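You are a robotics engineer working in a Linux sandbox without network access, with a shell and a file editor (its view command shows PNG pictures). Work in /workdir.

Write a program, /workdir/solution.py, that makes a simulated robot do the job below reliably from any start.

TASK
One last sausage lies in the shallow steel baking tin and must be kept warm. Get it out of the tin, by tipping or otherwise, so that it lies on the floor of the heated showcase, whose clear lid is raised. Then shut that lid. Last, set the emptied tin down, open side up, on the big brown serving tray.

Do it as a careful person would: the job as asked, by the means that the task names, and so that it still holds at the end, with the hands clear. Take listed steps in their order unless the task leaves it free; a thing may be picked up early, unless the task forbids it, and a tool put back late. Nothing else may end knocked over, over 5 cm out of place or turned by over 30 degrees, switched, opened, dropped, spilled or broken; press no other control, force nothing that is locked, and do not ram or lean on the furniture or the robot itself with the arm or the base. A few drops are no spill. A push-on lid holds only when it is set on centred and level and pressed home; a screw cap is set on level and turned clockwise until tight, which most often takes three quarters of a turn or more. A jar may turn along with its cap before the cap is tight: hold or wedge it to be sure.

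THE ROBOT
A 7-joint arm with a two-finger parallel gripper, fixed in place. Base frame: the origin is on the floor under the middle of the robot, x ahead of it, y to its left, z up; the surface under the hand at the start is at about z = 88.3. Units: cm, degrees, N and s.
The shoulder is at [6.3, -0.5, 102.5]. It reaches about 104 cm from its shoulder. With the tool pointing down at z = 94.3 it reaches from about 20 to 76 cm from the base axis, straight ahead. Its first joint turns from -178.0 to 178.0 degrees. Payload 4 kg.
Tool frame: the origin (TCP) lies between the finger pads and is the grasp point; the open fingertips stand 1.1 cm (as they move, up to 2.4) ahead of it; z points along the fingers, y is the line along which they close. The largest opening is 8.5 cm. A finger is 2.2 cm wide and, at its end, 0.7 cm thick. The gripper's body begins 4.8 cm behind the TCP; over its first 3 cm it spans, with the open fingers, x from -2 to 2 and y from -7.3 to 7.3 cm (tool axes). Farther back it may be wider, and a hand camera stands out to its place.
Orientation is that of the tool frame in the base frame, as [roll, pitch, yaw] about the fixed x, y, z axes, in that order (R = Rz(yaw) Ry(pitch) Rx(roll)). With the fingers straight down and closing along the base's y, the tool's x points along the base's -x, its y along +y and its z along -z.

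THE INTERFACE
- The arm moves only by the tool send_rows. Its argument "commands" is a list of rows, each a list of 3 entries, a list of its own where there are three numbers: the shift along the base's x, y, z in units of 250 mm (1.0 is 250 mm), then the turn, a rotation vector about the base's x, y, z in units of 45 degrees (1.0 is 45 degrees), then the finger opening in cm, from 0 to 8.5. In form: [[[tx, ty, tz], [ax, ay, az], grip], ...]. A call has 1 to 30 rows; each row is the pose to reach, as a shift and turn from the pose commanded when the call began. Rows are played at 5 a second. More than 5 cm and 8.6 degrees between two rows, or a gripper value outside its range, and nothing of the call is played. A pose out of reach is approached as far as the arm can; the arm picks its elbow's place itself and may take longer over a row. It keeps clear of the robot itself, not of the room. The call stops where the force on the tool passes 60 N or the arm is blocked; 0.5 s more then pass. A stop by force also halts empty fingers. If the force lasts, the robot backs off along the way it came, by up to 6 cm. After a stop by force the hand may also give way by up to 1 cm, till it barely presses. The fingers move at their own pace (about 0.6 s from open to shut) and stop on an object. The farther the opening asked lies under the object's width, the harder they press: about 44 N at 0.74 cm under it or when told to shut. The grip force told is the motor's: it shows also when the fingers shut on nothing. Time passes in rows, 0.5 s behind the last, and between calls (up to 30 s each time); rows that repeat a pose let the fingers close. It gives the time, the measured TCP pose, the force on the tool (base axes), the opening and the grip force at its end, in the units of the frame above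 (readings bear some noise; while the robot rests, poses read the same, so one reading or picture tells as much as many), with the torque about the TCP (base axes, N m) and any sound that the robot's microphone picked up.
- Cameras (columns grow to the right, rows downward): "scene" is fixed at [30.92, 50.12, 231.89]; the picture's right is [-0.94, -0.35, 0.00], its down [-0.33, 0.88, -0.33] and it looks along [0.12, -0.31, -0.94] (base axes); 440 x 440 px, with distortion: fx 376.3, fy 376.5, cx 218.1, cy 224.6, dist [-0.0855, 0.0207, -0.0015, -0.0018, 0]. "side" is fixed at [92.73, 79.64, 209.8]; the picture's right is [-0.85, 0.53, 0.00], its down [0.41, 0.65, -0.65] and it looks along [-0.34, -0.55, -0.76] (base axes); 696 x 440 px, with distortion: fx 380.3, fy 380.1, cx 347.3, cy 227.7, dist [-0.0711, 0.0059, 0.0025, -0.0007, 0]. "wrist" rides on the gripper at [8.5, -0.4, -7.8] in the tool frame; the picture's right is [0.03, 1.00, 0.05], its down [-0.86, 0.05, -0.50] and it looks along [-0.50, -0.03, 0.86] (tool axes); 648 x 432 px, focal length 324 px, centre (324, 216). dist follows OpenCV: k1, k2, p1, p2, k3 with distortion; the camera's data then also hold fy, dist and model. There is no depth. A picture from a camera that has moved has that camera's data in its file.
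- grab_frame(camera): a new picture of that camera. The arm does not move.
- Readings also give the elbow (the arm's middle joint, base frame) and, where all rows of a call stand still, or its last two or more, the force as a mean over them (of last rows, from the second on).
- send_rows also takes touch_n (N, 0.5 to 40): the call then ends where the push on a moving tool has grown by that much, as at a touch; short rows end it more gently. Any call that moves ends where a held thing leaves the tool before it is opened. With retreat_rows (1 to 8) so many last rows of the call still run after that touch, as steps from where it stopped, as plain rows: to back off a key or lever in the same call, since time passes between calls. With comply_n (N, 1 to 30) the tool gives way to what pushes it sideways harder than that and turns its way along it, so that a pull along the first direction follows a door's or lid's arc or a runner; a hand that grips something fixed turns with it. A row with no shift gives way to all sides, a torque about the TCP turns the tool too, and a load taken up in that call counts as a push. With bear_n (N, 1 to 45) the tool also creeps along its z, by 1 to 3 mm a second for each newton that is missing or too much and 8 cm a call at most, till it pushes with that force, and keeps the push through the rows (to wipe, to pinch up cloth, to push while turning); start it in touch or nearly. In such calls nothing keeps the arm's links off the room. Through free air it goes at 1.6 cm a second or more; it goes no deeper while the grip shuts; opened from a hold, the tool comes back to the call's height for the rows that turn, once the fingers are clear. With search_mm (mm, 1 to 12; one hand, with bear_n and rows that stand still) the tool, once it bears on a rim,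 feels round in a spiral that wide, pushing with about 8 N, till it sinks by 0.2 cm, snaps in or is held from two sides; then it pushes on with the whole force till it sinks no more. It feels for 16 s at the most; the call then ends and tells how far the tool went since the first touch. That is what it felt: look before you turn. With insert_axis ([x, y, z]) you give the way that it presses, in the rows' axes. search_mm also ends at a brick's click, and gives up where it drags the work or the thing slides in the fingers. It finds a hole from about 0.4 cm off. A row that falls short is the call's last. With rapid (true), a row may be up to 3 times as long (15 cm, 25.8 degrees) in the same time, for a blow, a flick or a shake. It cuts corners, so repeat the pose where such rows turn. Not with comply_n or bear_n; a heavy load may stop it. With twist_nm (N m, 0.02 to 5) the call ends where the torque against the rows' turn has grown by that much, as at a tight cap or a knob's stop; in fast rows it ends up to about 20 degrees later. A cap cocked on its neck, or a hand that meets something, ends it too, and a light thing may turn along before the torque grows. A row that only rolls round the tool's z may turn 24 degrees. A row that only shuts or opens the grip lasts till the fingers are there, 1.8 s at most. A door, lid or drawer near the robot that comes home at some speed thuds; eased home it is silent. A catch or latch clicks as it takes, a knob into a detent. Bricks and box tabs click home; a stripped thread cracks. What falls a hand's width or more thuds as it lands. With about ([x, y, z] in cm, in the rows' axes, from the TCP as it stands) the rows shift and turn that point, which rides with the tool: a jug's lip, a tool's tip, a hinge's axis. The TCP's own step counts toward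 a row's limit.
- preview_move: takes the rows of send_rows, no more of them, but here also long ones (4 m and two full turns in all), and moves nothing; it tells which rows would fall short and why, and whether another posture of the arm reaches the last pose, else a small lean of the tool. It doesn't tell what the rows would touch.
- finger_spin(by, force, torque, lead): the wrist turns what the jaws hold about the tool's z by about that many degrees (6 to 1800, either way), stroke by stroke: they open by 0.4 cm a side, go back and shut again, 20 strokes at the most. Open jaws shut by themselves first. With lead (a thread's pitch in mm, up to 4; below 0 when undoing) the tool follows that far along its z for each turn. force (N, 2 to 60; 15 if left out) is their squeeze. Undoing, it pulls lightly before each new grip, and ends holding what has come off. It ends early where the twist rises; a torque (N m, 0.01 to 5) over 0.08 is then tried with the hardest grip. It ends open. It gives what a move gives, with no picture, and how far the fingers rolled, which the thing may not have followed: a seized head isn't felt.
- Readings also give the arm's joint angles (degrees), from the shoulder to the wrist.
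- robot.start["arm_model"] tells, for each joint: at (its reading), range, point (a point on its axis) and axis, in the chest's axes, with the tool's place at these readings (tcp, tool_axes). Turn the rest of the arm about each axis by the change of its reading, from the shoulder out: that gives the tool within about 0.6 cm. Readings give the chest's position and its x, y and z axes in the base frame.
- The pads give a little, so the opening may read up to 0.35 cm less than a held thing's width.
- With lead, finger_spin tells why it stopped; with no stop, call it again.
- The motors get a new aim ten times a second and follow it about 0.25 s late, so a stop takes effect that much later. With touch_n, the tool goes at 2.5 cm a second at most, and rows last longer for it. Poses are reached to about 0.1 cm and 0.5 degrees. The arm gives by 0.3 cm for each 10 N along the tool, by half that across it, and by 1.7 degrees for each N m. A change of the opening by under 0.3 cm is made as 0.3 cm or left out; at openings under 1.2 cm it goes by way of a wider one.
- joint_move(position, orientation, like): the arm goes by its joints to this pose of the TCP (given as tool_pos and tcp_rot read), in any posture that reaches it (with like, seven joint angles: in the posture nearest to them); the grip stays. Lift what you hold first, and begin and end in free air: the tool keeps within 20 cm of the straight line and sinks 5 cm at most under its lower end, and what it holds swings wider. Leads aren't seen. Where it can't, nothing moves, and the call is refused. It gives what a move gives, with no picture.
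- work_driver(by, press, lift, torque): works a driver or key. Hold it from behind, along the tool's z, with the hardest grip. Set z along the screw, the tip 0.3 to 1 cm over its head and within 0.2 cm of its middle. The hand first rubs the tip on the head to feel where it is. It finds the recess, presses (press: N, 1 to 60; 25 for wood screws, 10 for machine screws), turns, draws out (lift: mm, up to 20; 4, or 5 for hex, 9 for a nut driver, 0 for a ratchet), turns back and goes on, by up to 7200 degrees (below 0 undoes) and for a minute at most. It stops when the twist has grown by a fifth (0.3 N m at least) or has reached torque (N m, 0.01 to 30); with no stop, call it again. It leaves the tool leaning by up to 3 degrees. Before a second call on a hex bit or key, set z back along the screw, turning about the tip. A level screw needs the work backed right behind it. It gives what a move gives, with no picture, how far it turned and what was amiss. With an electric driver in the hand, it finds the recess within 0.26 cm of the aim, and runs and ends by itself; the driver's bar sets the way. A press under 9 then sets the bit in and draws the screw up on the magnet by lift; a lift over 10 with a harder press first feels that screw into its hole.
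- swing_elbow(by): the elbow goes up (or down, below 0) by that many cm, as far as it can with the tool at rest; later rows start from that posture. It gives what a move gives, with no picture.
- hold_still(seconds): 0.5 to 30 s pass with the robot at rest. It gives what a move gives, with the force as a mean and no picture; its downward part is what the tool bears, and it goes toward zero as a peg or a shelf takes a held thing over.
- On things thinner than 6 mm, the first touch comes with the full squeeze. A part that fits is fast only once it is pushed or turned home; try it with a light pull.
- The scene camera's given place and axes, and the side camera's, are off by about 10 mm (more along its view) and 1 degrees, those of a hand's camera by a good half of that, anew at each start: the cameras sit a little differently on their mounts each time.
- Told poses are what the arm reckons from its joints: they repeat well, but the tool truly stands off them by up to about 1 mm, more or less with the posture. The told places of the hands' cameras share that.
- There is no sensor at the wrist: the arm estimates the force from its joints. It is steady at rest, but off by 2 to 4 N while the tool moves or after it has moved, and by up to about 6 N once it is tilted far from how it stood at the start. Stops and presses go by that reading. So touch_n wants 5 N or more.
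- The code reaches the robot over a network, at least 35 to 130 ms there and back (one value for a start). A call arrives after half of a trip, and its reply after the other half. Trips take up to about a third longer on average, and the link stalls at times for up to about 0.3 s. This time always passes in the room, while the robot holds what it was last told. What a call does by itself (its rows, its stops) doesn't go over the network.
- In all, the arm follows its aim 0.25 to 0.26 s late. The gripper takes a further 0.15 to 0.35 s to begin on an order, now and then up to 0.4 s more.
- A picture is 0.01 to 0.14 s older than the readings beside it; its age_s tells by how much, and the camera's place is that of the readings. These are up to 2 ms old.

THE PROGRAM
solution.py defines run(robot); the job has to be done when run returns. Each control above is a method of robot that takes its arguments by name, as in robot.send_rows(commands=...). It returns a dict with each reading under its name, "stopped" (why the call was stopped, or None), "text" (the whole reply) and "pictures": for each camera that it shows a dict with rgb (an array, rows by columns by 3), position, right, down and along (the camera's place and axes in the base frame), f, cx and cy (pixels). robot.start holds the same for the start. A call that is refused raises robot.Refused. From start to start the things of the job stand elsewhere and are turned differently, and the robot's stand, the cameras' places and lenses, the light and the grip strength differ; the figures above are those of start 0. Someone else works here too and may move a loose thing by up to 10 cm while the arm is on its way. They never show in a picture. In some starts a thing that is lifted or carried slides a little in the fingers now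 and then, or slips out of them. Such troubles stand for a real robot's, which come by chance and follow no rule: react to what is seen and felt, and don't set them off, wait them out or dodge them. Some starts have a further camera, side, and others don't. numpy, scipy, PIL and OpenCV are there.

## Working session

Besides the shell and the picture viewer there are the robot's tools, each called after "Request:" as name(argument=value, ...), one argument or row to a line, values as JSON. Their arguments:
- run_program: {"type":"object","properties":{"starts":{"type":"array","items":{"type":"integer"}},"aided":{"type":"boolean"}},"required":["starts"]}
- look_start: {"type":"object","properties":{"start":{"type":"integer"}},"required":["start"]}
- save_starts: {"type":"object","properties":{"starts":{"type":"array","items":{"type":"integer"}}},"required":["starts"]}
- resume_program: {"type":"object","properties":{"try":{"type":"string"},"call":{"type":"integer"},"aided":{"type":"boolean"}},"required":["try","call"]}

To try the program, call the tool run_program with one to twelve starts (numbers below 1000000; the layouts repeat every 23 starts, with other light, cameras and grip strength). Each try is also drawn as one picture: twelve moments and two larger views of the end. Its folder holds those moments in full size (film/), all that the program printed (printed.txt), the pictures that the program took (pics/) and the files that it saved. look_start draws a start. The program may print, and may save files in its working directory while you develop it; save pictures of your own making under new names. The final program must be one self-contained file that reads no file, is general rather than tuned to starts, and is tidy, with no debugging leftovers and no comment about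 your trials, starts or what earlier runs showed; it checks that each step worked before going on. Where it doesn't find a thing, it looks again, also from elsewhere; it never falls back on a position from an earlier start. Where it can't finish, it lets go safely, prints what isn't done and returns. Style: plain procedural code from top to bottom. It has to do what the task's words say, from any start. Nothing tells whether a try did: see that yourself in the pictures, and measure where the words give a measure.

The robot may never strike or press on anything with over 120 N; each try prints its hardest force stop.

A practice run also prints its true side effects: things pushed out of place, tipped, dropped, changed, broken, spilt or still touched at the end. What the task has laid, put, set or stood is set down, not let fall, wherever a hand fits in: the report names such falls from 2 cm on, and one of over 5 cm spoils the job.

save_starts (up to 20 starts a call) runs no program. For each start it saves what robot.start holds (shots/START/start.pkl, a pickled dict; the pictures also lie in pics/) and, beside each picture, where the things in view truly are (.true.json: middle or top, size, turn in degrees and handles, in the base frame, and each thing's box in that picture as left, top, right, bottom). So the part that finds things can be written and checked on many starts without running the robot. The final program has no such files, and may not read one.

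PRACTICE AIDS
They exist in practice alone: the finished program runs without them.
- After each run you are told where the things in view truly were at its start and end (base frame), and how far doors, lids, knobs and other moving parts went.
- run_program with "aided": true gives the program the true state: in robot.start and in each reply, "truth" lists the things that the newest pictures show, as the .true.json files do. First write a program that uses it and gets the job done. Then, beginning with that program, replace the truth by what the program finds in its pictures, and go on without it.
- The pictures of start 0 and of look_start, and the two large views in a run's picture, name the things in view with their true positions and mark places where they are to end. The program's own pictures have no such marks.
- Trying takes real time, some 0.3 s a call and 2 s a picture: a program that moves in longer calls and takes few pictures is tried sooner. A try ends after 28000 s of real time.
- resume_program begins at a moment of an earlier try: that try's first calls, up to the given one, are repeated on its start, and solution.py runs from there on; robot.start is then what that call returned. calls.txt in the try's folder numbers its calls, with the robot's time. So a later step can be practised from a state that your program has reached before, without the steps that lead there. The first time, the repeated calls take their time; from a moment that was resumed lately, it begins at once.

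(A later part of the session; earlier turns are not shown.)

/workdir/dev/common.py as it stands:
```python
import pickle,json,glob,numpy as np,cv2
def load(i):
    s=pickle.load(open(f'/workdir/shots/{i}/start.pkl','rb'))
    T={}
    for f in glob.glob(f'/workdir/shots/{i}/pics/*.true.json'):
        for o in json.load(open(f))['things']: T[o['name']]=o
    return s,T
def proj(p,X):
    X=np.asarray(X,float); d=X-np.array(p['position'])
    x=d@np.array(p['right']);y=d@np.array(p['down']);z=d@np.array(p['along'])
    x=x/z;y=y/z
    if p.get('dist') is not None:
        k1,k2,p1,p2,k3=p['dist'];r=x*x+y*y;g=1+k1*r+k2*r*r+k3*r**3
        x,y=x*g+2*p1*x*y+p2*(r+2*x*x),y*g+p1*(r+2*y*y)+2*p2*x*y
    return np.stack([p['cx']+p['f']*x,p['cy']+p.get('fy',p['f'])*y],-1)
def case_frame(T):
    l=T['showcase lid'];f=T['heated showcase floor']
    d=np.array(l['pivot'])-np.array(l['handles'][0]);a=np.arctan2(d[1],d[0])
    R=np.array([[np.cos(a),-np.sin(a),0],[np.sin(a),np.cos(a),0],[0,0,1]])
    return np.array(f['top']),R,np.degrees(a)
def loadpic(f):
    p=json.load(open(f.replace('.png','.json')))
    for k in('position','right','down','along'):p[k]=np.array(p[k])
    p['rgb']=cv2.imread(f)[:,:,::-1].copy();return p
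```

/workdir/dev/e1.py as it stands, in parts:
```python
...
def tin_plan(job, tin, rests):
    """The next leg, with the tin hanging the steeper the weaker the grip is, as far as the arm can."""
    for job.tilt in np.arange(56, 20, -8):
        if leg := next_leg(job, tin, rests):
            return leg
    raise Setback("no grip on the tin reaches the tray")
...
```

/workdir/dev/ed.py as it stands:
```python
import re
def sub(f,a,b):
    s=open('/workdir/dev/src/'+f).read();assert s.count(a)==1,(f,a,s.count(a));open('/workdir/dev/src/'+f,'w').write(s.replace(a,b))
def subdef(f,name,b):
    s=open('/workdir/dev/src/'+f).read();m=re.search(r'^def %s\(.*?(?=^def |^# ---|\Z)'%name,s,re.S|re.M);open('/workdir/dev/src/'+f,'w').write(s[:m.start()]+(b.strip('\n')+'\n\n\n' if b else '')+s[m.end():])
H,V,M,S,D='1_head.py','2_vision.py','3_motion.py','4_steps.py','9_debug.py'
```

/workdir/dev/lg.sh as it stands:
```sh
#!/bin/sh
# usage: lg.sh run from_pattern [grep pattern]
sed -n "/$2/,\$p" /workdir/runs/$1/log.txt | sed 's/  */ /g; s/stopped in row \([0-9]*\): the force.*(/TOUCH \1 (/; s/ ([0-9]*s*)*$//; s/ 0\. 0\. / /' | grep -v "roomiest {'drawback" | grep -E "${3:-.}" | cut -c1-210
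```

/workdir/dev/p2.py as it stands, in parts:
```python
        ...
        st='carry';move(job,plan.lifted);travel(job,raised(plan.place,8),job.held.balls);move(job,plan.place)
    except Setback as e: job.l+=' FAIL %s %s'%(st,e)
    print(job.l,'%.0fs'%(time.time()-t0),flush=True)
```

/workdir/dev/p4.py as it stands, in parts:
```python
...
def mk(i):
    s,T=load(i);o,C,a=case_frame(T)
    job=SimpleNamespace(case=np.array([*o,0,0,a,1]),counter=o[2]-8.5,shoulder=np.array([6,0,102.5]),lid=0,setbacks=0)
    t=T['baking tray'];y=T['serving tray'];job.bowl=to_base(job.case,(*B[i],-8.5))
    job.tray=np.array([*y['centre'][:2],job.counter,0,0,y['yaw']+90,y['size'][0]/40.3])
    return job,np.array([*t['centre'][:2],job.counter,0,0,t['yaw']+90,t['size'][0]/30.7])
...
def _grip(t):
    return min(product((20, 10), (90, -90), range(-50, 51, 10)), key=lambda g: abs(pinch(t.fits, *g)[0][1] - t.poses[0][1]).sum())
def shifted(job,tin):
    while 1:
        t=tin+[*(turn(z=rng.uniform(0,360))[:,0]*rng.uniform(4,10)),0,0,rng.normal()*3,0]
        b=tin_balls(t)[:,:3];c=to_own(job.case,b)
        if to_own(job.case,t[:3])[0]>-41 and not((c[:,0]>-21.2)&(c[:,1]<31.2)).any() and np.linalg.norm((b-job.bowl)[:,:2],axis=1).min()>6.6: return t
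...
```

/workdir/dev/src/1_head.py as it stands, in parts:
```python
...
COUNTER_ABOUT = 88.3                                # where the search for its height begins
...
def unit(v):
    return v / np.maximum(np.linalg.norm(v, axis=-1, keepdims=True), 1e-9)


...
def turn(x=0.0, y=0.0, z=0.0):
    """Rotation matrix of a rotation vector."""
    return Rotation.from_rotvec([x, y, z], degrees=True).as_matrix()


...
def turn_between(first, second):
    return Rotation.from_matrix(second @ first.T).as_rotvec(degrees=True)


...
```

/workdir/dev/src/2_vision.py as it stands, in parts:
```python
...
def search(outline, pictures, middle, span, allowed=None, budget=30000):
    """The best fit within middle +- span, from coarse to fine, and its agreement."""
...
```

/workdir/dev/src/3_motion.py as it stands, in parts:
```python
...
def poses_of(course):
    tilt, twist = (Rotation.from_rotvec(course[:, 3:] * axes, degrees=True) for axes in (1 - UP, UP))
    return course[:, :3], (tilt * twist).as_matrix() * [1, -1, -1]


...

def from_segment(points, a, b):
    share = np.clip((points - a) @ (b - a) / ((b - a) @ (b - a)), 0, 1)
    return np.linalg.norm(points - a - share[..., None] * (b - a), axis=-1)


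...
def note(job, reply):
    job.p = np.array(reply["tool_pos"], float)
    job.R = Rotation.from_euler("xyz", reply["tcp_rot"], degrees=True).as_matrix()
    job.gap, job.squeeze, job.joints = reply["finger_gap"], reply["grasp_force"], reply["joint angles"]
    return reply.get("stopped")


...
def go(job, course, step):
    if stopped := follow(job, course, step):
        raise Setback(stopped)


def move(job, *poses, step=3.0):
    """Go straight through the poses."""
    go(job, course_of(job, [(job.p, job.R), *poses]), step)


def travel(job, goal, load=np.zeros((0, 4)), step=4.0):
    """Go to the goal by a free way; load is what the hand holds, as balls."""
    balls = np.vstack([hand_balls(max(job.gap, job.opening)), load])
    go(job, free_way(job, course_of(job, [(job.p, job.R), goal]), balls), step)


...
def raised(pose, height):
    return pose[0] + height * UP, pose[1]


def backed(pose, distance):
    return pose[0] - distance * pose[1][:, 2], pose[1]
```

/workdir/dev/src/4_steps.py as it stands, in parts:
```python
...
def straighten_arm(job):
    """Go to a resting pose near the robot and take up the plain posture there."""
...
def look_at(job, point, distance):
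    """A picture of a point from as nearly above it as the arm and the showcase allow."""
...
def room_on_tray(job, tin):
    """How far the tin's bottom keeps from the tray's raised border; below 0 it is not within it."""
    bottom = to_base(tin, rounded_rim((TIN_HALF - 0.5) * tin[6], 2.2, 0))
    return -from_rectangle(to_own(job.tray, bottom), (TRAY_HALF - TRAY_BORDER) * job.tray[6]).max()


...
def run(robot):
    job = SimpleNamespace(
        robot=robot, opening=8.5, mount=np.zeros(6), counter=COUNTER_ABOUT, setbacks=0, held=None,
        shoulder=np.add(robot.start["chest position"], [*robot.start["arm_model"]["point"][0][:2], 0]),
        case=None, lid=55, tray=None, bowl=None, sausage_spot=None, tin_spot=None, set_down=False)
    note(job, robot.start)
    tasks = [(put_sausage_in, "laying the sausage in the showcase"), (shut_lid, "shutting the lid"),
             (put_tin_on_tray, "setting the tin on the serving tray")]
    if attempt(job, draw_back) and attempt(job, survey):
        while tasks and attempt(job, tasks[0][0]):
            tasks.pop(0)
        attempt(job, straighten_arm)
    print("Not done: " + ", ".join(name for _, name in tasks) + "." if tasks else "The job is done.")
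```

```bash
cd /workdir/dev; for s in 49 51; do echo == $s; ./lg.sh 019_start$s "shut_lid ====" "tin_plan|left the|fell short|RAISED|search baking|set_fingers 0|still_th|'touch_n': 8" | grep -v "^t[0-9]* \(go\|move\|put_tin\)" | cut -c1-190; done
```

```text
== 49
t150 search baking tray [37.37 -1.56 88.48 -1.88 1.06] 0.34 TRUE [37.5, -1.7, 89.0] yaw -91.0 tilt 1
t154 search baking tray [37.53 -1.72 88.48 -1.4 1.06] 0.40 TRUE [37.5, -1.7, 89.0] yaw -91.0 tilt 1
t154 tin_plan tilt 56 grip (10, -90, 20) 10 bowl -0.3 d 9.7 room -51.5 [ 36.72 -13.13 89.78 204.12 1.06]
t173 search baking tray [37.27 -1.93 88.4 0.1 1.06] 0.02 TRUE [34.7, -10.4, 88.9] yaw -91.0 tilt 0
t173 search baking tray [45.19 -7.08 88.48 -1.24 1.06] 0.19 TRUE [34.7, -10.4, 88.9] yaw -91.0 tilt 0
t173 still_there False
t178 search baking tray [ 34.66 -10.26 88.48 -0.74 1.05] 0.26 TRUE [34.7, -10.4, 88.9] yaw -91.0 tilt 0
t181 search baking tray [ 34.71 -10.32 88.48 -2.25 1.05] 0.39 TRUE [34.7, -10.4, 88.9] yaw -91.0 tilt 0
t181 tin_plan tilt 56 grip (10, -90, 0) 10 bowl 6.6 d 9.1 room -47.6 [ 36.89 -3.25 89.78 170.07 1.05]
t202 search baking tray [ 34.78 -10.4 88.4 -1.7 1.05] 0.25 TRUE [34.7, -10.4, 88.9] yaw -91.0 tilt 0
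t202 search baking tray [ 34.81 -10.59 88.48 -0.57 1.05] 0.23 TRUE [34.7, -10.4, 88.9] yaw -91.0 tilt 0
t202 still_there True
t212 set_fingers 0.00 p [ 42.96 -10.72 90.83] gap 0.60 27.0N F [1.7, -0.2, 1.0] q [ 4 28 27 101 -10 64 -66]
t223 follow {'touch_n': 8} -> [ 45. -4.7 89.6 1.7 10.7 -99.6] | p [45.15 -4.62 91.19] gap 0.53 26.4N F [1.6, -0.5, -0.3] q [-10 28 -3 97 1 66 -94] | TOUCH 9
t243 search baking tray [36.55 -3.11 88.48 -8.84 1.05] 0.36 TRUE [36.6, -3.1, 89.0] yaw -100.0 tilt 1
t247 search baking tray [ 36.65 -3.11 88.48 -10.02 1.06] 0.38 TRUE [36.6, -3.1, 89.0] yaw -100.0 tilt 1
t247 tin_way RAISED Setback('found no free way for the tin')
t247 tin_plan tilt 56 grip (10, -90, 30) 20 bowl -7.8 d 9.6 room 2.1 [75.16 32.83 90.48 -6.49 1.06]
t258 search baking tray [36.45 -3.28 88.43 -8.97 1.06] 0.27 TRUE [36.6, -3.1, 89.0] yaw -100.0 tilt 1
t258 search baking tray [36.26 -3.23 88.48 -9.65 1.06] 0.24 TRUE [36.6, -3.1, 89.0] yaw -100.0 tilt 1
t258 still_there True
t272 set_fingers 0.00 p [28.33 -2.89 91.05] gap 0.60 8.5N F [-0.7, 1.0, 0.9] q [ 67 -21 105 141 -16 40 134]
t277 follow -> [ 73.2 38.6 109. 42.5 -16.3 13.6] | p [ 37.53 6.04 108.36] gap 0.00 22.6N F [0.7, 0.3, 1.8] q [108 -18 124 104 -27 84 62] | stopped in row 7: the held thing left the tool; the
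t306 search baking tray [ 29.39 4.68 88.48 -30.85 1.02] 0.25 TRUE [29.5, 3.8, 88.9] yaw -121.0 tilt 0
t310 search baking tray [ 29.64 3.81 88.48 -31.18 1.05] 0.32 TRUE [29.5, 3.8, 88.9] yaw -121.0 tilt 0
t313 search baking tray [ 29.56 3.68 88.48 -30.86 1.04] 0.31 TRUE [29.5, 3.8, 88.9] yaw -121.0 tilt 0
t313 tin_way RAISED Setback('found no free way for the tin')
t313 tin_plan tilt 56 grip (20, 90, -40) 20 bowl 0.6 d 8.1 room 2.3 [75.15 32.97 90.48 13.49 1.04]
t333 search baking tray [ 29.65 3.71 88.41 -30.27 1.04] 0.28 TRUE [29.5, 3.8, 88.9] yaw -121.0 tilt 0
t333 search baking tray [ 29.76 3.51 88.48 -29.51 1.04] 0.28 TRUE [29.5, 3.8, 88.9] yaw -121.0 tilt 0
t333 still_there True
t343 set_fingers 0.00 p [36. -2.04 90.91] gap 0.40 25.1N F [2.3, -1.9, 1.2] q [ 90 -52 106 123 8 49 66]
t363 follow {'touch_n': 8} -> [ 66.6 32.5 90.3 -35.7 -25.5 -83.7] | p [66.58 32.48 91.42] gap 0.40 25.2N F [2.1, -0.5, -1.9] q [-121 -75 -109 35 -22 84 -112] | TOUCH 11
t376 search baking tray [75.55 32.91 88.48 13.09 1.09] 0.53 TRUE [75.7, 32.9, 89.5] yaw 103.0 tilt 0
t376 search baking tray [75.56 32.88 89.18 13.41 1.06] 0.52 TRUE [75.7, 32.9, 89.5] yaw 103.0 tilt 0
== 51
t172 search baking tray [38.02 -7.02 88.16 2.05 1. ] 0.37 TRUE [38.1, -7.0, 88.7] yaw -88.0 tilt 1
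t176 search baking tray [38.28 -7.36 88.16 1.71 0.98] 0.29 TRUE [38.1, -7.0, 88.7] yaw -88.0 tilt 1
t176 tin_way RAISED Setback('found no free way for the tin')
t176 tin_way RAISED Setback('found no free way for the tin')
t176 tin_way RAISED Setback('found no free way for the tin')
t176 tin_plan tilt 56 grip (20, 90, 30) 20 bowl 0.3 d 6.7 room -25.1 [ 56.68 13.9 89.46 239.39 0.98]
t192 search baking tray [37.81 -6.86 88.27 2.62 0.98] 0.20 TRUE [38.1, -7.0, 88.7] yaw -88.0 tilt 1
t192 search baking tray [37.88 -6.55 88.16 1.7 0.98] 0.20 TRUE [38.1, -7.0, 88.7] yaw -88.0 tilt 1
t192 still_there True
t202 set_fingers 0.00 p [30.29 -8.79 90.75] gap 0.36 21.2N F [1.4, 1.4, 5.3] q [ 78 -25 127 132 -18 47 -18]
t212 follow -> [ 54.4 12.3 106.9 11.7 -44. 139.4] | p [ 38.72 3.52 106.88] gap 0.00 19.5N F [-0.1, -1.6, 1.5] q [171 -36 114 93 46 118 -38] | stopped in row 30: the held thing left the tool;
t215 follow {'touch_n': 12} -> [ 39.2 5.9 109.3 -44.5 8.8 23.5] | p [ 38.93 4.82 108.34] gap 1.39 0.1N F [1.1, -2.8, -0.5] q [175 -33 119 90 44 118 -35] | the arm fell short
t218 follow -> [ 24.8 9.4 117.7 -0. -0. 26.6] | p [ 28.72 8.2 115.07] gap 1.39 0.0N F [0.7, -0.9, -0.2] q [137 14 126 94 1 98 16] | the arm fell short
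t236 search baking tray [ 38.17 -0.61 88.16 -54.72 0.99] 0.39 TRUE [38.0, -1.0, 88.7] yaw 36.0 tilt 1
t240 search baking tray [ 37.92 -2.08 88.16 -54.3 0.93] 0.32 TRUE [38.0, -1.0, 88.7] yaw 36.0 tilt 1
t242 search baking tray [ 37.93 -0.05 88.16 -53.89 0.93] 0.34 TRUE [38.0, -1.0, 88.7] yaw 36.0 tilt 1
t246 search baking tray [ 39.31 -0.09 88.16 -53.28 0.97] 0.21 TRUE [38.0, -1.0, 88.7] yaw 36.0 tilt 1
t250 search baking tray [ 37.99 -1.01 88.16 -54.11 0.98] 0.39 TRUE [38.0, -1.0, 88.7] yaw 36.0 tilt 1
t254 search baking tray [ 37.93 -2.07 88.16 -53.82 0.93] 0.32 TRUE [38.0, -1.0, 88.7] yaw 36.0 tilt 1
t257 search baking tray [ 38. 0.06 88.16 -53.53 0.93] 0.32 TRUE [38.0, -1.0, 88.7] yaw 36.0 tilt 1
t261 search baking tray [ 39.43 -0.06 88.16 -53.32 0.96] 0.21 TRUE [38.0, -1.0, 88.7] yaw 36.0 tilt 1
t264 search baking tray [ 37.92 -0.96 88.16 -54.43 0.98] 0.40 TRUE [38.0, -1.0, 88.7] yaw 36.0 tilt 1
t284 search baking tray [ 38.05 -0.99 88.16 -54.65 0.99] 0.42 TRUE [38.0, -1.0, 88.7] yaw 36.0 tilt 1
t288 search baking tray [ 38.98 -0.37 88.16 -54.55 0.96] 0.19 TRUE [38.0, -1.0, 88.7] yaw 36.0 tilt 1
t292 search baking tray [ 38.07 -1.08 88.16 -54.66 0.98] 0.42 TRUE [38.0, -1.0, 88.7] yaw 36.0 tilt 1
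t292 tin_way RAISED Setback('found no free way for the tin')
t292 tin_plan tilt 56 grip (20, -90, -10) 20 bowl 0.6 d 5.2 room -25.3 [ 51.51 21.17 89.46 189.6 0.98]
t303 search baking tray [ 38.04 -1.06 88.02 -54.77 0.98] 0.17 TRUE [38.0, -1.0, 88.7] yaw 36.0 tilt 1
t303 search baking tray [ 38.05 -0.96 88.16 -54.82 0.98] 0.17 TRUE [38.0, -1.0, 88.7] yaw 36.0 tilt 1
t303 still_there True
t312 set_fingers 0.00 p [33.72 5.75 90.77] gap 0.36 21.1N F [-0.8, 1.7, 3.5] q [ 16 16 -20 123 30 57 -24]
t331 follow {'touch_n': 8} -> [ 59.6 22.1 89.2 6.6 21.5 -82.1] | p [59.68 22.08 91.64] gap 0.36 20.9N F [2.2, -1.8, 3.7] q [ 5 66 -48 36 26 104 -114] | TOUCH 5
t356 search baking tray [51.1 20.73 88.16 10.96 0.99] 0.37 TRUE [51.1, 20.9, 88.7] yaw -79.0 tilt 0
t360 search baking tray [50.96 20.74 88.16 11.5 0.98] 0.33 TRUE [51.1, 20.9, 88.7] yaw -79.0 tilt 0
t360 tin_plan tilt 56 grip (20, 90, -30) 20 bowl 7.7 d 3.2 room 1.5 [83.49 27.6 90.16 65.7 0.98]
t368 search baking tray [51.44 20.41 88.24 11.9 0.98] 0.18 TRUE [51.1, 20.9, 88.7] yaw -79.0 tilt 0
t368 search baking tray [51.3 20.28 88.16 11.35 0.98] 0.18 TRUE [51.1, 20.9, 88.7] yaw -79.0 tilt 0
t368 still_there True
t377 set_fingers 0.00 p [59.05 21.2 90.94] gap 0.36 21.5N F [2.5, -2.1, 2.4] q [ -4 61 -32 48 -4 92 79]
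t392 follow {'touch_n': 8} -> [ 79.2 20.9 90.1 3.6 -35.4 -29.7] | p [79.15 20.93 91.83] gap 0.36 21.7N F [-0.9, -3.9, 4.2] q [ 31 48 25 72 -20 29 -35] | TOUCH 8
t403 search baking tray [83.71 28.12 88.16 65.97 1.01] 0.50 TRUE [83.7, 28.2, 89.1] yaw 156.0 tilt 0
t403 search baking tray [83.5 28. 88.86 66.26 0.99] 0.51 TRUE [83.7, 28.2, 89.1] yaw 156.0 tilt 0
```

```bash
cd /workdir/dev; for s in 53 64; do echo == $s; ./lg.sh 019_start$s "shut_lid ====" "tin_plan|left the|fell short|RAISED|set_fingers 0|still_th|'touch_n': 8" | grep -v "^t[0-9]* \(go\|move\|put_tin\)" | cut -c1-210; done
```

```text
== 53
t152 tin_plan tilt 56 grip (10, -90, 50) 20 bowl 2.9 d 5.3 room 2.5 [ 77.89 37.03 90.2 -58.63 1.05]
t160 still_there True
t170 set_fingers 0.00 p [29.2 8.06 90.66] gap 0.62 25.6N F [1.9, -2.6, 3.0] q [ 88 -64 92 143 25 33 81]
t183 follow -> [ 72. 43.2 92.7 14. -51. 40.8] | p [ 70.31 45.74 103.05] gap 0.39 22.8N F [-0.1, -0.5, -1.5] q [175 -66 93 78 -84 -47 118] | the arm fell short
t226 tin_plan tilt 56 grip (20, -90, 40) 20 bowl 8.4 d 2.4 room 2.4 [ 77.72 37.05 90.2 -57.91 1.06]
t234 still_there False
t243 tin_plan tilt 56 grip (10, -90, 40) 20 bowl 10.6 d 2.4 room 2.4 [ 77.72 37.05 90.2 -57.91 1.06]
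t250 still_there True
t259 set_fingers 0.00 p [67.64 50.39 93.05] gap 0.47 23.9N F [3.2, -0.5, 4.3] q [ 62 53 38 66 -25 29 8]
t270 follow {'touch_n': 8} -> [ 71.9 43.4 90. 7.8 -43.6 39.7] | p [71.81 43.44 91.27] gap 0.35 22.8N F [-0.1, -1.1, -2.4] q [ 61 55 41 70 -19 24 9] | TOUCH 11
== 64
t156 tin_plan tilt 56 grip (20, -90, 10) 20 bowl 6.0 d 9.2 room -54.8 [ 31.56 32.7 90.51 358.51 1.05]
t169 still_there True
t179 set_fingers 0.00 p [35.38 38.38 91.94] gap 0.36 22.5N F [1.0, 0.5, -0.6] q [ 70 48 30 66 -11 91 -86]
t192 follow -> [ 22.9 32.5 93.1 9.7 -20.1 90.3] | p [23.88 31.85 95.47] gap 0.36 22.8N F [-1.4, -0.4, -2.1] q [175 -23 92 124 44 52 -18] | the arm fell short
t231 tin_plan tilt 56 grip (20, 90, 10) 10 bowl -2.4 d 9.1 room -43.4 [ 30.21 45.08 90.51 162.48 1.05]
t244 still_there True
t254 set_fingers 0.00 p [34.93 38.15 91.91] gap 0.36 22.8N F [-0.3, 0.2, 0.4] q [ 52 46 -10 66 12 91 75]
t258 follow -> [ 29.5 32.4 108.9 18.3 -32.4 133. ] | p [ 29.49 32.39 108.98] gap 0.00 19.5N F [-0.2, 0.5, 1.0] q [ 56 -7 -13 117 31 45 46] | stopped in row 15: the held thing left the tool; the command
t281 tin_way RAISED Setback('found no free way for the tin')
t281 tin_way RAISED Setback('found no free way for the tin')
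t281 tin_way RAISED Setback('found no free way for the tin')
t281 tin_plan tilt 56 grip (20, -90, 20) 10 bowl 3.8 d 8.1 room -49.7 [ 30.19 38.7 90.51 346.83 1.06]
t293 still_there False
t299 tin_way RAISED Setback('found no free way for the tin')
t299 tin_plan tilt 56 grip (10, 90, 20) 10 bowl 8.2 d 7.6 room -57.4 [34.59 30.69 90.51 7.81 1.06]
t311 still_there True
t320 set_fingers 0.00 p [27.98 31.71 92.03] gap 0.60 25.4N F [-2.8, 0.2, 4.7] q [ 63 15 29 123 -42 44 -53]
t331 follow {'touch_n': 8} -> [ 26.4 28.8 90.6 21.2 -7.4 -80.2] | p [26.46 28.76 92.57] gap 0.48 23.9N F [-0.9, 0.4, 1.1] q [ 62 4 17 134 -27 25 -102] | TOUCH 6
t356 tin_plan tilt 56 grip (20, 90, -50) 10 bowl 6.5 d 4.9 room 2.2 [ 37.61 84.18 91.21 100.32 1.04]
t364 still_there True
t373 set_fingers 0.00 p [43.49 29.83 91.78] gap 0.40 22.7N F [-1.3, -2.6, 0.5] q [ -4 42 -19 98 -45 63 105]
t391 follow {'touch_n': 8} -> [ 37.1 76.1 91.1 17.1 -48. 5.9] | p [37.24 76.07 92.2 ] gap 0.60 25.2N F [-0.6, -1.3, 1.8] q [ 89 65 20 42 -147 -54 86] | TOUCH 12
```

```bash
cd /workdir; sed -n 75,100p runs/019_start53/calls.txt | cut -c1-250; ls runs/019_start53; cat runs/018_start62/printed.txt | cut -c1-900; python3 -c "
import pickle;s=pickle.load(open('/workdir/shots/0/start.pkl','rb'));print(s['arm_model'])"
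```

```text
75 167.9 s send_rows
76 170.1 s send_rows
77 170.2 s grab_frame
78 173.7 s send_rows
79 180.9 s send_rows
80 182.8 s send_rows
81 185.1 s send_rows
82 186.9 s send_rows
83 188.1 s send_rows
84 190.3 s send_rows
85 193.9 s send_rows
86 206.9 s joint_move
87 210.5 s send_rows
88 212.8 s send_rows
89 212.9 s grab_frame
90 215.8 s send_rows
91 216.6 s send_rows
92 216.7 s grab_frame
93 220.3 s send_rows
94 221.1 s send_rows
95 221.2 s grab_frame
96 225.2 s send_rows
97 226.0 s send_rows
98 226.1 s grab_frame
99 233.7 s send_rows
100 233.9 s grab_frame
calls.txt
film
film.png
log.txt
pics
printed.txt
snaps.pkl
solution.py
[-28.6, -6.1, 38.7, 125.4, 5.9, 44.4, -6.1]
[9.8  9.29] {'stopped': None, 'text': 'every row is in reach', 'every row is in reach': ''} 0.2172536849975586
[ 9.8  -5.16] {'stopped': None, 'text': 'would fall short: row 9 (row 9: joint 4 at its end (1 is at the shoulder); short by 3.3 cm and 167.0 degrees; another posture of the arm reaches the last pose)', 'would fall short': 'row 9 (row 9: joint 4 at its end (1 is at the shoulder); short by 3.3 cm and 167.0 degrees; another posture of the arm reaches the last pose)'} 1.143810749053955
[9.8  9.29] {'stopped': None, 'text': 'every row is in reach', 'every row is in reach': ''} 0.16899871826171875
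[ 9.8  -1.36] {'stopped': None, 'text': 'every row is in reach', 'every row is in reach': ''} 0.18377995491027832
[  9.8  -12.62] {'stopped': None, 'text': 'would fall short: row 8, 9 (row 8: joint 4 at its end (1 is at the shoulder); short by 5.8 cm and 4.0 degrees; no clear posture reaches the last pose from here)', 'would fall short': 'row 8, 9 (row 8: joint 4 at its end (1 is at the shoulder); short by 5.8 cm and 4.0 degrees; no clear posture reaches the last pose from here)'} 0.49895143508911133
{'at': [30.52, -1.02, 25.85, 92.22, 0.65, 88.54, 175.27], 'range': [[-175.0, 175.0], [-126.0, 126.0], [-175.0, 175.0], [2.0, 145.0], [-175.0, 175.0], [-117.0, 117.0], [-175.0, 175.0]], 'point': [[6.0, 0.0, -12.84], [6.27, -0.46, 0.0], [6.27, -1.2, 21.03], [5.9, -0.76, 42.07], [26.62, 1.58, 41.61], [37.17, 2.46, 41.37], [37.22, 2.42, 24.62]], 'axis': [[0.0, 0.0, 1.0], [-0.5079, 0.8614, 0.0], [0.0153, 0.009, -0.9998], [-0.0815, 0.9966, 0.0077], [-0.9964, -0.0816, 0.0227], [-0.0817, 0.9967, -0.0036], [-0.0032, 0.0033, 1.0]], 'slides': [False, False, False, False, False, False, False], 'tcp': [37.27, 2.38, 10.42], 'tool_axes': [[-1.0, 0.0008, -0.0032], [0.0008, 1.0, -0.0033], [0.0032, -0.0033, -1.0]]}
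```

View /workdir/runs/019_start64/film.png

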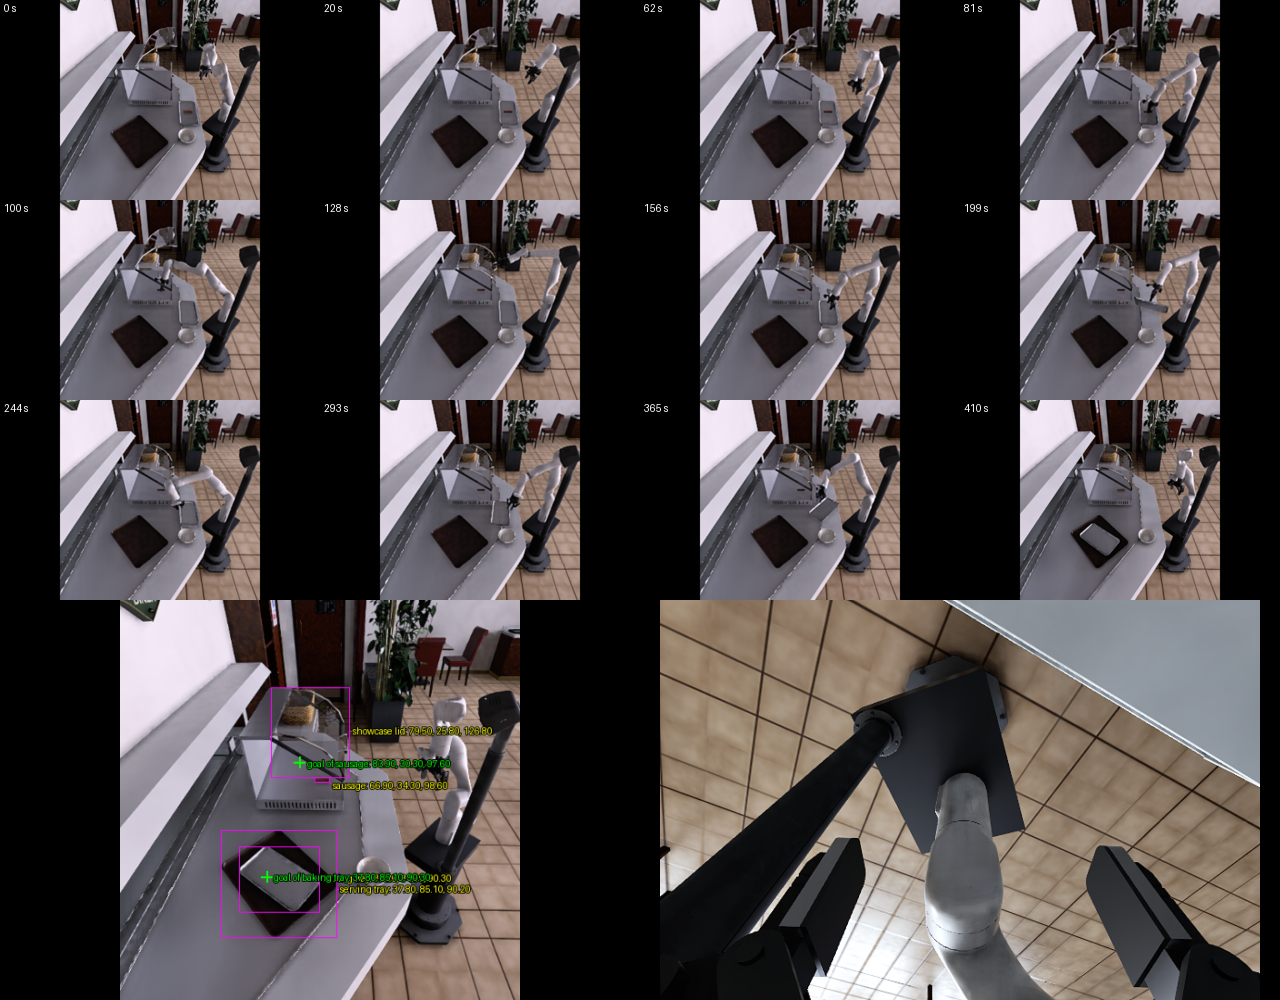

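```bash
cd /workdir/dev; cat > ik.py <<'EOF'
from snaps import *
import re
AM=pickle.load(open('/workdir/shots/0/start.pkl','rb'))['arm_model']
AT=np.array(AM['at']);PT=np.array(AM['point'])+[0,0,102.49];AX=unit(np.array(AM['axis']));TCP=np.array(AM['tcp'])+[0,0,102.49];TA=np.array(AM['tool_axes']).T;RG=np.array(AM['range'])
def rot(a,t):
    K=np.array([[0,-a[2],a[1]],[a[2],0,-a[0]],[-a[1],a[0],0]]);return np.eye(3)+np.sin(t)*K+(1-np.cos(t))*K@K
def fk(q):
    R=np.eye(3);t=np.zeros(3);P=[];A=[]
    for k in range(7):
        P.append(R@PT[k]+t);A.append(R@AX[k]);r=rot(AX[k],np.radians(q[k]-AT[k]));t=t+R@(PT[k]-r@PT[k]);R=R@r
    p=R@TCP+t;P=np.array(P);A=np.array(A)
    return p,R@TA,np.vstack([np.cross(A,p-P).T/100,A.T]),P,A
def track(q,poses,null=None,W=np.ones(7)):
    q=np.array(q,float);Q=[]
    for p,R in poses:
        for it in range(8):
            a,b,J,P,A=fk(q);e=np.r_[(p-a)/100,np.radians(turn_between(b,R))]
            if it and abs(e).max()<5e-4:break
            Jw=J*W;Ji=W[:,None]*Jw.T@np.linalg.inv(Jw@Jw.T+1e-4*np.eye(6));d=Ji@e
            if null is not None and it==0: d+=(np.eye(7)-Ji@J)@null(q,P,A)
            q=np.clip(q+np.degrees(d*min(1,.3/abs(d).max())),*RG.T)
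        Q.append(q)
    return np.array(Q)
def rows_of(course,step):
    lengths = np.linalg.norm(np.diff(course, axis=0).reshape(-1, 2, 3), axis=2) / [step, min(7, 3 * step)]
    along = np.r_[0, np.cumsum(lengths.max(1) + 1e-6)]
    marks = np.linspace(0, along[-1], int(along[-1]) + 2)[1:]
    return list(zip(*poses_of(np.column_stack([np.interp(marks, along, column) for column in course.T]))))
if __name__=='__main__':
    arr=lambda s:np.array(s.split(),float)
    prev=None
    for l in open('/workdir/runs/%s/log.txt'%sys.argv[1]):
        m=re.search(r'follow.*-> \[(.*?)\].* q \[(.*?)\] \|(.*)\(',l)
        if not m: continue
        c,q,st=arr(m[1]),arr(m[2]),m[3].strip()
        if prev and not st and abs(q-prev[1]).max()>15:
            Q=track(prev[1],rows_of(np.array([prev[0],c]),4));print(l.split()[0],prev[1].astype(int),'->',q.astype(int),'model err',(Q[-1]-q).round().astype(int))
        prev=None if st else (c,q)
EOF
python3 ik.py 019_start53; python3 ik.py 019_start64 | tail -22
```

```text
t16 [ 23 -15  15  94   4 100  -7] -> [ 10 -28 -13  97  -8  85   5] model err [ 22   2   8   0  10  -1 -14]
t19 [ 10 -28 -13  97  -8  85   5] -> [ 37 -44   1 112 -31  67  37] model err [0 0 0 0 0 0 0]
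t21 [ 37 -44   1 112 -31  67  37] -> [ 10 -44   1 112 -17  60  20] model err [ 0  0 -1  0  0  0  0]
t24 [ 10 -44   1 112 -17  60  20] -> [-20 -44   0 112  -2  57   3] model err [0 0 0 0 0 0 0]
t27 [-20 -44   0 112  -2  57   3] -> [  0 -36  -4 118  23  59  44] model err [ 0  0  0  0 -1  0  0]
t33 [  0 -36  -4 118  23  59  44] -> [ -20  -33  -20  116   20   62 -126] model err [-51 -14  -3  -1 -43   1  54]
t37 [ -20  -33  -20  116   20   62 -126] -> [ 18 -54  -6 128  60  44 -61] model err [ 0  0  0  0  0  0 -1]
t56 [ 18 -54  -6 128  60  44 -61] -> [ 35 -34  29  55  17  82 -82] model err [ 1  0 -1  1  0  0  0]
t61 [ 35 -34  29  55  17  82 -82] -> [ 63 -17  25  95   7 100 -14] model err [-1  0  0  0  0  0  0]
t65 [ 63 -17  25  95   7 100 -14] -> [ 20 -23   2 129   2  44  -3] model err [ 35  -3  19   1  22   4 -26]
t68 [ 20 -23   2 129   2  44  -3] -> [ 11  -4 -14 130  13  37 -36] model err [-1  0 -1  0  0  0  0]
t92 [ 11  -3 -15 132  15  34 -38] -> [  1  23  18  85 -14  54  20] model err [-12   0 -17  -1   9  -1  -7]
t101 [  0  23  18  84 -14  55  20] -> [  9  -7  16 106   5  35  -4] model err [ 1  0  2  1  1  0 -1]
t105 [  9  -7  16 106   5  35  -4] -> [ 20 -14  -2  94   0 100   1] model err [2 0 1 0 0 0 0]
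t110 [ 20 -14  -2  94   0 100   1] -> [ 10 -21  45  50 -23  86 -61] model err [-2  0  1  0 -3  0  1]
t126 [ 12 -15  45  62 -26  68 -58] -> [ 40 -40  63 136 -24   0 -27] model err [ 0 -1  1  0 -3  0  3]
t131 [ 39 -41  64 135 -24   2 -27] -> [ 20 -44  53 135 -23  16 -28] model err [ 0  0  0  0 -1 -1  0]
t138 [  6 -48  48 132 -21  29 -30] -> [ 15 -13  -6  94  -1 100   3] model err [ 2 -1  2  0  0  0  0]
t141 [ 15 -13  -6  94  -1 100   3] -> [22 21 -9 64  5 50 -3] model err [0 0 0 0 1 0 0]
t148 [22 21 -9 64  5 50 -3] -> [ 26 -25   5 121   5  54  -6] model err [-13   0  -7   0  -7   0   9]
t151 [ 26 -25   5 121   5  54  -6] -> [ 26 -22   6 133   5  38  -5] model err [ 0  0 -1  0  1  0 -2]
t160 [ 26 -22   6 133   5  38  -5] -> [ 84 -61  81 140  16  40  79] model err [ 0  2  1  0 -3  0  4]
t181 [ 97 -49  87 115 -11  68  49] -> [ 170  -63   96   74 -109  -33  126] model err [   5   19   41    1   99   52 -125]
t194 [171 -62  96  84 -89 -40 114] -> [ 125  -37   41   95 -155 -113  123] model err [-1  0  0  0  0  1  1]
t210 [ 125  -37   41   95 -155 -113  123] -> [ 51  22  40  65 -24  53  15] model err [ 116  -67   43    1  -81 -128  130]
t216 [ 51  22  40  65 -24  53  15] -> [ 40  48  33  36 -29  71  10] model err [ 1  0  2  0 -2  0  0]
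t220 [ 40  48  33  36 -29  71  10] -> [ 46  50  32  54 -33  53  16] model err [-1 -1 -2  1  2 -1  0]
t225 [ 46  50  32  54 -33  53  16] -> [ 42  48  33  33 -29  73   9] model err [ 0  1  2  0 -2  0  0]
t234 [ 42  48  33  33 -29  73   9] -> [ 68  55  47  62 -18  35   2] model err [ 0  0 -2  0  1  1 -1]
t236 [ 68  55  47  62 -18  35   2] -> [ 45  49  29  54 -30  52  15] model err [0 0 1 0 0 0 0]
t242 [ 45  49  29  54 -30  52  15] -> [ 42  48  32  33 -29  73   9] model err [-1  0 -1 -1  1  0  0]
t250 [ 42  48  32  33 -29  73   9] -> [ 62  51  40  64 -25  34   8] model err [ 0  0 -2  0  1 -1 -1]
t268 [ 29  42  14  60 -52  43  10] -> [ 61  54  41  70 -20  25   9] model err [ 0  0  1 -1 -1  1  1]
t276 [ 63  50  43  72 -18  28   8] -> [ 50  22  38  66 -23  52  14] model err [ 1  0  1 -1 -1  1  1]
t281 [ 50  22  38  66 -23  52  14] -> [ 37  48  35  35 -31  72  10] model err [-1  0 -1  0  1  0  0]
t288 [ 37  48  35  35 -31  72  10] -> [ 72 -18  30  95   9 101 -18] model err [-4  0 -2  0 -1  0  2]
t221 [ 51 -14 -12  92  -3 102   6] -> [69 40 -1 29  0 66  0] model err [ -4   0 -14   1  13   0  -4]
t227 [69 40 -1 29  0 66  0] -> [52  6  2 92 -1 67  1] model err [2 0 2 0 0 1 0]
t230 [52  6  2 92 -1 67  1] -> [ 53   4  -1 116   0  45   0] model err [0 0 1 0 0 0 0]
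t244 [ 53   4  -1 116   0  45   0] -> [ 52  43 -10  62  11  97  77] model err [-2  1 -3 -1  3  1 -2]
t265 [ 58 -11 -14 114  28  51  48] -> [ 48 -14 -14  92  -4 102   8] model err [ 2  0  0  0  1  0 -1]
t270 [ 48 -14 -14  92  -4 102   8] -> [69 40 -2 29  2 66  0] model err [ -4   1 -16   0  14   0  -5]
t276 [69 40 -2 29  2 66  0] -> [ 61 -18   5 118   4  50  -4] model err [-2  1 -1  0 -2  0  1]
t280 [ 61 -18   5 118   4  50  -4] -> [ 59  15  15 103 -16  51  42] model err [ 3  0  3  0 -1  0  1]
t293 [ 59  15  15 103 -16  51  42] -> [ 43   4   4 126 -36  36 121] model err [ 1  0  1  1 -1  0  1]
t297 [ 43   4   4 126 -36  36 121] -> [ 68  14  18 105  -6  48   6] model err [-2  0 -2  0  0 -1 -1]
t311 [ 68  14  18 105  -6  48   6] -> [ 63   9  28 118 -34  50 -64] model err [3 0 3 0 0 1 0]
t329 [  37   34   25   67  -40  114 -106] -> [  63    3   18  133  -24   26 -106] model err [ 3  0  3  0 -2  0  2]
t339 [  62   -5   16  128  -14   37 -116] -> [ 95 -15  16  92   4 102  -8] model err [-1  0  0  0  0  0  0]
t345 [ 95 -15  16  92   4 102  -8] -> [69 40 -1 28  1 67  0] model err [  7   0  26   3 -23   0   7]
t352 [69 40 -1 28  1 67  0] -> [ 58 -11   9 113   4  48  -3] model err [-2  0 -1  0 -1  0  0]
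t355 [ 58 -11   9 113   4  48  -3] -> [ 56   8  10 112  -2  46   2] model err [ 1  0  3  0 -1  0  1]
t364 [ 56   8  10 112  -2  46   2] -> [ -3  37 -18  96 -44  68 100] model err [11 -1 18  1 -9  7  7]
t383 [-17  -3 -35 132 -85  44 160] -> [  80   51    6   46 -138  -39  167] model err [  3   0   9   0 -11   2   4]
t388 [  80   51    6   46 -138  -39  167] -> [  90   65   24   40 -152  -56   90] model err [-1  1  0 -2  0 -1  0]
t398 [  90   62   18   40 -146  -60   89] -> [  60   43  -38   29 -146  -68  171] model err [  4  -2  20   0 -18   2   4]
t403 [  60   43  -38   29 -146  -68  171] -> [  54   46  -40   54 -136  -44  157] model err [ 1 -1  6  0 -6  1  3]
t410 [  54   46  -40   54 -136  -44  157] -> [ -20   28 -133   91 -159 -108  140] model err [ 97 -42 137   1 -16   6  35]
```

```bash
cd /workdir/dev; cat > e2.py <<'EOF'
from ed import *
sub(M,'''def from_segment(''','''def spaced(course, step):
    """Poses along a course, at most step cm apart."""
    lengths = np.linalg.norm(np.diff(course, axis=0).reshape(-1, 2, 3), axis=2) / [step, min(7, 3 * step)]
    along = np.r_[0, np.cumsum(lengths.max(1) + 1e-6)]
    marks = np.linspace(0, along[-1], int(along[-1]) + 2)[1:]
    return list(zip(*poses_of(np.column_stack([np.interp(marks, along, column) for column in course.T]))))


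def joints_along(job, course):
    """The joint angles with which the arm would follow a course, as it always takes the least change."""
    points = np.vstack([job.arm["point"], job.arm["tcp"]]) + job.chest
    axes = unit(np.vstack([job.arm["axis"], job.arm["tool_axes"]]))
    changes = [np.subtract(job.joints, job.arm["at"])]
    for p, R in spaced(course, 1):
        for k, change in enumerate(changes[-1]):
            turned = turn(*change * axes[k]).T
            points[k:], axes[k:] = points[k] + (points[k:] - points[k]) @ turned, axes[k:] @ turned
        effects = np.hstack([np.radians(np.cross(axes[:7], points[7] - points[:7])), axes[:7]])
        miss = np.r_[p - points[7], turn_between(axes[7:].T, R)]
        changes.append(effects @ np.linalg.solve(effects.T @ effects + 1e-4 * np.eye(6), miss))
    return job.arm["at"] + np.cumsum(changes, axis=0)


def from_segment(''')
sub(M,'''    lengths = np.linalg.norm(np.diff(course, axis=0).reshape(-1, 2, 3), axis=2) / [step, min(7, 3 * step)]
    along = np.r_[0, np.cumsum(lengths.max(1) + 1e-6)]
    marks = np.linspace(0, along[-1], int(along[-1]) + 2)[1:]
    poses = list(zip(*poses_of(np.column_stack([np.interp(marks, along, column) for column in course.T]))))
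''','''    poses = spaced(course, step)
''')
sub(S,'''    job = SimpleNamespace(
        robot=robot, opening=8.5, mount=np.zeros(6), counter=COUNTER_ABOUT, setbacks=0, held=None,
        shoulder=np.add(robot.start["chest position"], [*robot.start["arm_model"]["point"][0][:2], 0]),
''','''    arm, chest = robot.start["arm_model"], np.array(robot.start["chest position"])
    job = SimpleNamespace(
        robot=robot, arm=arm, chest=chest, shoulder=chest + [*arm["point"][0][:2], 0],
        opening=8.5, mount=np.zeros(6), counter=COUNTER_ABOUT, setbacks=0, held=None,
''')
EOF
python3 e2.py; cat > p8.py <<'EOF'
# offline: whole tin phase with a fake robot that follows the min-norm IK
from p4 import *
import snaps as sn, ik
class Fake:
    class Refused(Exception): pass
    def __init__(s,q): s.q=np.array(q,float);s.Q=[];s.gap=8.5
    def reply(s):
        p,R=ik.fk(s.q)[:2];return {'tool_pos':p,'tcp_rot':Rotation.from_matrix(R).as_euler('xyz',degrees=True),'finger_gap':s.gap,'grasp_force':20,'joint angles':s.q}
    def send_rows(s,commands,**k):
        p,R=ik.fk(s.q)[:2];Q=ik.track(s.q,[(p+25*np.array(c[0]),turn(*45*np.array(c[1]))@R) for c in commands]);s.Q+=list(Q);s.q=Q[-1];s.gap=commands[-1][2];return s.reply()
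    def joint_move(s,position,orientation,like):
        s.q=ik.track(like,[(np.array(position),Rotation.from_euler('xyz',orientation,degrees=True).as_matrix())]*3)[-1];return s.reply()
sn.snapshot=lambda job:None
def setup(i):
    job,tin0=mk(i);job.arm=ik.AM;job.chest=np.array([0,0,102.49]);job.held=None;job.opening=8.5
    job.robot=Fake([job.case[5]+25,-13,0,93,0,100,0]);note(job,job.robot.reply());return job,tin0
from p4 import _grip
if __name__=='__main__':
  for i in (range(int(sys.argv[1]),23,2) if len(sys.argv)<5 else map(int,sys.argv[4].split(','))):
    for k in range(int(sys.argv[2])):
        job,tin0=setup(i);job.tilt=job.hanging=float(sys.argv[3]);t0=time.time()
        tin=shifted(job,tin0) if k else tin0;l='%d'%i
        for n in range(3):
          try:
            straighten_arm(job);look_at(job,job.tray[:3],48);look_at(job,tin[:3],32);look_at(job,tin[:3],20)
            leg=tin_plan(job,tin,n);job.opening=2.6;job.robot.Q=[]
            l+=' | t%.0f %s%s:%.0f d%.0f'%(job.tilt,'F' if leg.up.fits[0,5]!=tin[5] else '',_grip(leg.up)[1:],leg.beside,leg.drawback)
            if hasattr(leg,'approach'): go(job,leg.approach,4)
            else: travel(job,raised(leg.up.poses[0],3.7))
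            move(job,*leg.up.poses,step=1.5);go(job,leg.way,2);move(job,*leg.down.poses[3::-1],step=1.5)
            Q=np.array(job.robot.Q);l+=' %s j6>%.0f'%(abs(Q).max(0)[[0,2,4,6]].astype(int),Q[:,5].min())
            move(job, backed((job.p, job.R), 3), raised(backed((job.p, job.R), 3), 3), step=1.2)
            tin=leg.down.fits[0]-[0,0,1.3,0,0,0,0]
            if room_on_tray(job,tin)>0:break
          except Setback as e: l+=' FAIL %s %s'%(e,np.round(job.joints));break
        print(' '.join(l.split()),'%.0fs'%(time.time()-t0),flush=True)
EOF
export OMP_NUM_THREADS=1; (python3 p8.py 0 2 56 > out/a0.txt 2>&1 & python3 p8.py 1 2 56 > out/a1.txt 2>&1; wait); sort -n -s -k1,1 out/a0.txt out/a1.txt
```

```text
0 | t56 F(90, 30):5 d7 [61 11 41 53] j6>48 | t56 (90, -30):7 d3 [135 152 46 88] j6>20 14s
0 | t56 F(90, -30):10 d4 [ 39 52 74 142] j6>16 4s
1 | t56 F(90, 40):2 d8 [63 18 77 98] j6>31 | t56 F(90, -50):9 d4 [100 66 47 129] j6>3 14s
1 | t56 (-90, 0):7 d9 [75 18 30 60] j6>38 | t56 F(90, -50):5 d5 [ 52 78 90 136] j6>-89 14s
2 | t56 (-90, 50):1 d5 [ 42 29 111 175] j6>-60 6s
2 | t56 (-90, 50):0 d5 [ 42 29 111 175] j6>-60 7s
3 | t56 (-90, 30):-8 d10 [ 64 85 88 171] j6>44 20s
3 | t56 (-90, 20):-7 d11 [ 38 42 60 158] j6>43 13s
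4 | t56 F(-90, 20):0 d11 FAIL the arm fell short [175. -64. 90. 51. 34. 85. -6.] 13s
4 | t56 F(90, -30):2 d9 [119 109 50 150] j6>17 12s
5 | t56 (90, 30):1 d7 FAIL the arm fell short [175. -71. 99. 68. 91. 117. 76.] 12s
5 | t56 F(90, 10):1 d8 [31 21 42 87] j6>39 FAIL the arm fell short [ 21. 65. -9. 15. 15. 117. 82.] 8s
6 | t56 (-90, 30):2 d5 FAIL the arm fell short [175. -57. 133. 35. -6. 85. 20.] 5s
6 | t56 (90, 30):0 d6 [ 52 79 77 134] j6>49 6s
7 | t56 (-90, 10):9 d10 [102 82 41 101] j6>35 | t56 (-90, 30):2 d4 [63 60 73 81] j6>23 11s
7 | t56 (-90, -10):8 d8 [41 13 39 76] j6>45 | t56 (-90, 20):1 d5 FAIL the arm fell short [175. -60. 107. 37. 26. 81. -9.] 12s
8 | t56 F(90, 10):1 d9 [ 62 32 34 150] j6>30 | t56 F(90, -40):7 d4 [ 96 56 37 115] j6>9 12s
8 | t56 F(90, -40):4 d6 [ 93 79 71 161] j6>8 4s
9 | t56 (-90, 0):9 d10 [56 26 40 60] j6>43 | t56 (-90, 30):9 d7 [ 73 34 64 113] j6>14 13s
9 | t56 (-90, 10):5 d10 [62 21 32 60] j6>31 | t56 F(90, -40):2 d7 [120 111 62 97] j6>6 14s
10 | t56 F(90, 10):6 d8 [43 17 40 74] j6>43 | t56 F(-90, 40):1 d5 [ 41 21 72 165] j6>41 15s
10 | t56 (-90, 40):4 d5 [ 49 40 76 169] j6>45 4s
11 | t56 (-90, 30):1 d8 [ 27 13 57 111] j6>23 10s
11 | t56 (-90, 30):1 d7 [ 28 8 53 127] j6>35 4s
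12 | t56 (-90, 30):2 d6 [ 30 32 64 158] j6>39 5s
12 | t56 (-90, 30):1 d7 [ 27 26 59 164] j6>19 4s
13 | t56 F(-90, 20):3 d5 [ 75 35 51 150] j6>27 4s
13 | t56 (-90, 20):-0 d3 [49 25 42 84] j6>29 3s
14 | t56 (90, 20):6 d10 [ 74 42 43 100] j6>23 | t56 F(90, -50):6 d5 [ 94 57 162 175] j6>-52 11s
14 | t56 (90, 20):3 d10 [ 72 40 47 106] j6>20 | t56 F(90, -50):7 d6 [102 65 166 175] j6>-51 10s
15 | t56 (-90, 50):1 d4 [110 118 109 119] j6>23 4s
15 | t56 (-90, 50):1 d5 [ 51 71 154 175] j6>-51 4s
16 | t56 F(-90, 30):1 d3 [144 124 77 153] j6>33 6s
16 | t56 (90, -20):1 d4 [51 45 44 95] j6>27 4s
17 | t56 F(-90, 20):4 d2 [ 56 20 47 141] j6>26 4s
17 | t56 F(90, -20):4 d1 [ 44 74 74 139] j6>27 4s
18 | t56 F(-90, 10):2 d9 FAIL the arm fell short [175. -46. 95. 111. 62. 79. -73.] 8s
18 | t56 F(90, 10):-2 d9 [105 66 43 145] j6>33 FAIL the arm fell short [ 55. 61. 38. 23. -45. 117. 32.] 8s
19 | t56 F(90, 10):4 d13 [47 16 40 69] j6>47 | t56 F(-90, 50):1 d7 [ 47 40 110 175] j6>8 11s
19 | t48 (-90, -10):10 d12 [44 7 19 81] j6>24 | t56 (-90, 50):1 d7 [106 120 119 135] j6>43 17s
20 | t56 (90, -50):1 d7 [ 33 24 77 172] j6>44 4s
20 | t56 (90, -50):1 d6 [ 37 28 81 175] j6>44 4s
21 | t56 (-90, 50):2 d6 [ 29 39 80 175] j6>41 3s
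21 | t56 (-90, 40):3 d5 [ 44 53 85 175] j6>42 3s
22 | t56 (-90, 40):1 d4 FAIL the arm fell short [175. -58. 121. 41. -5. 91. 34.] 4s
22 | t56 (-90, 50):1 d5 FAIL the arm fell short [ -8. 17. 47. 137. -38. 83. 175.] 4s
```

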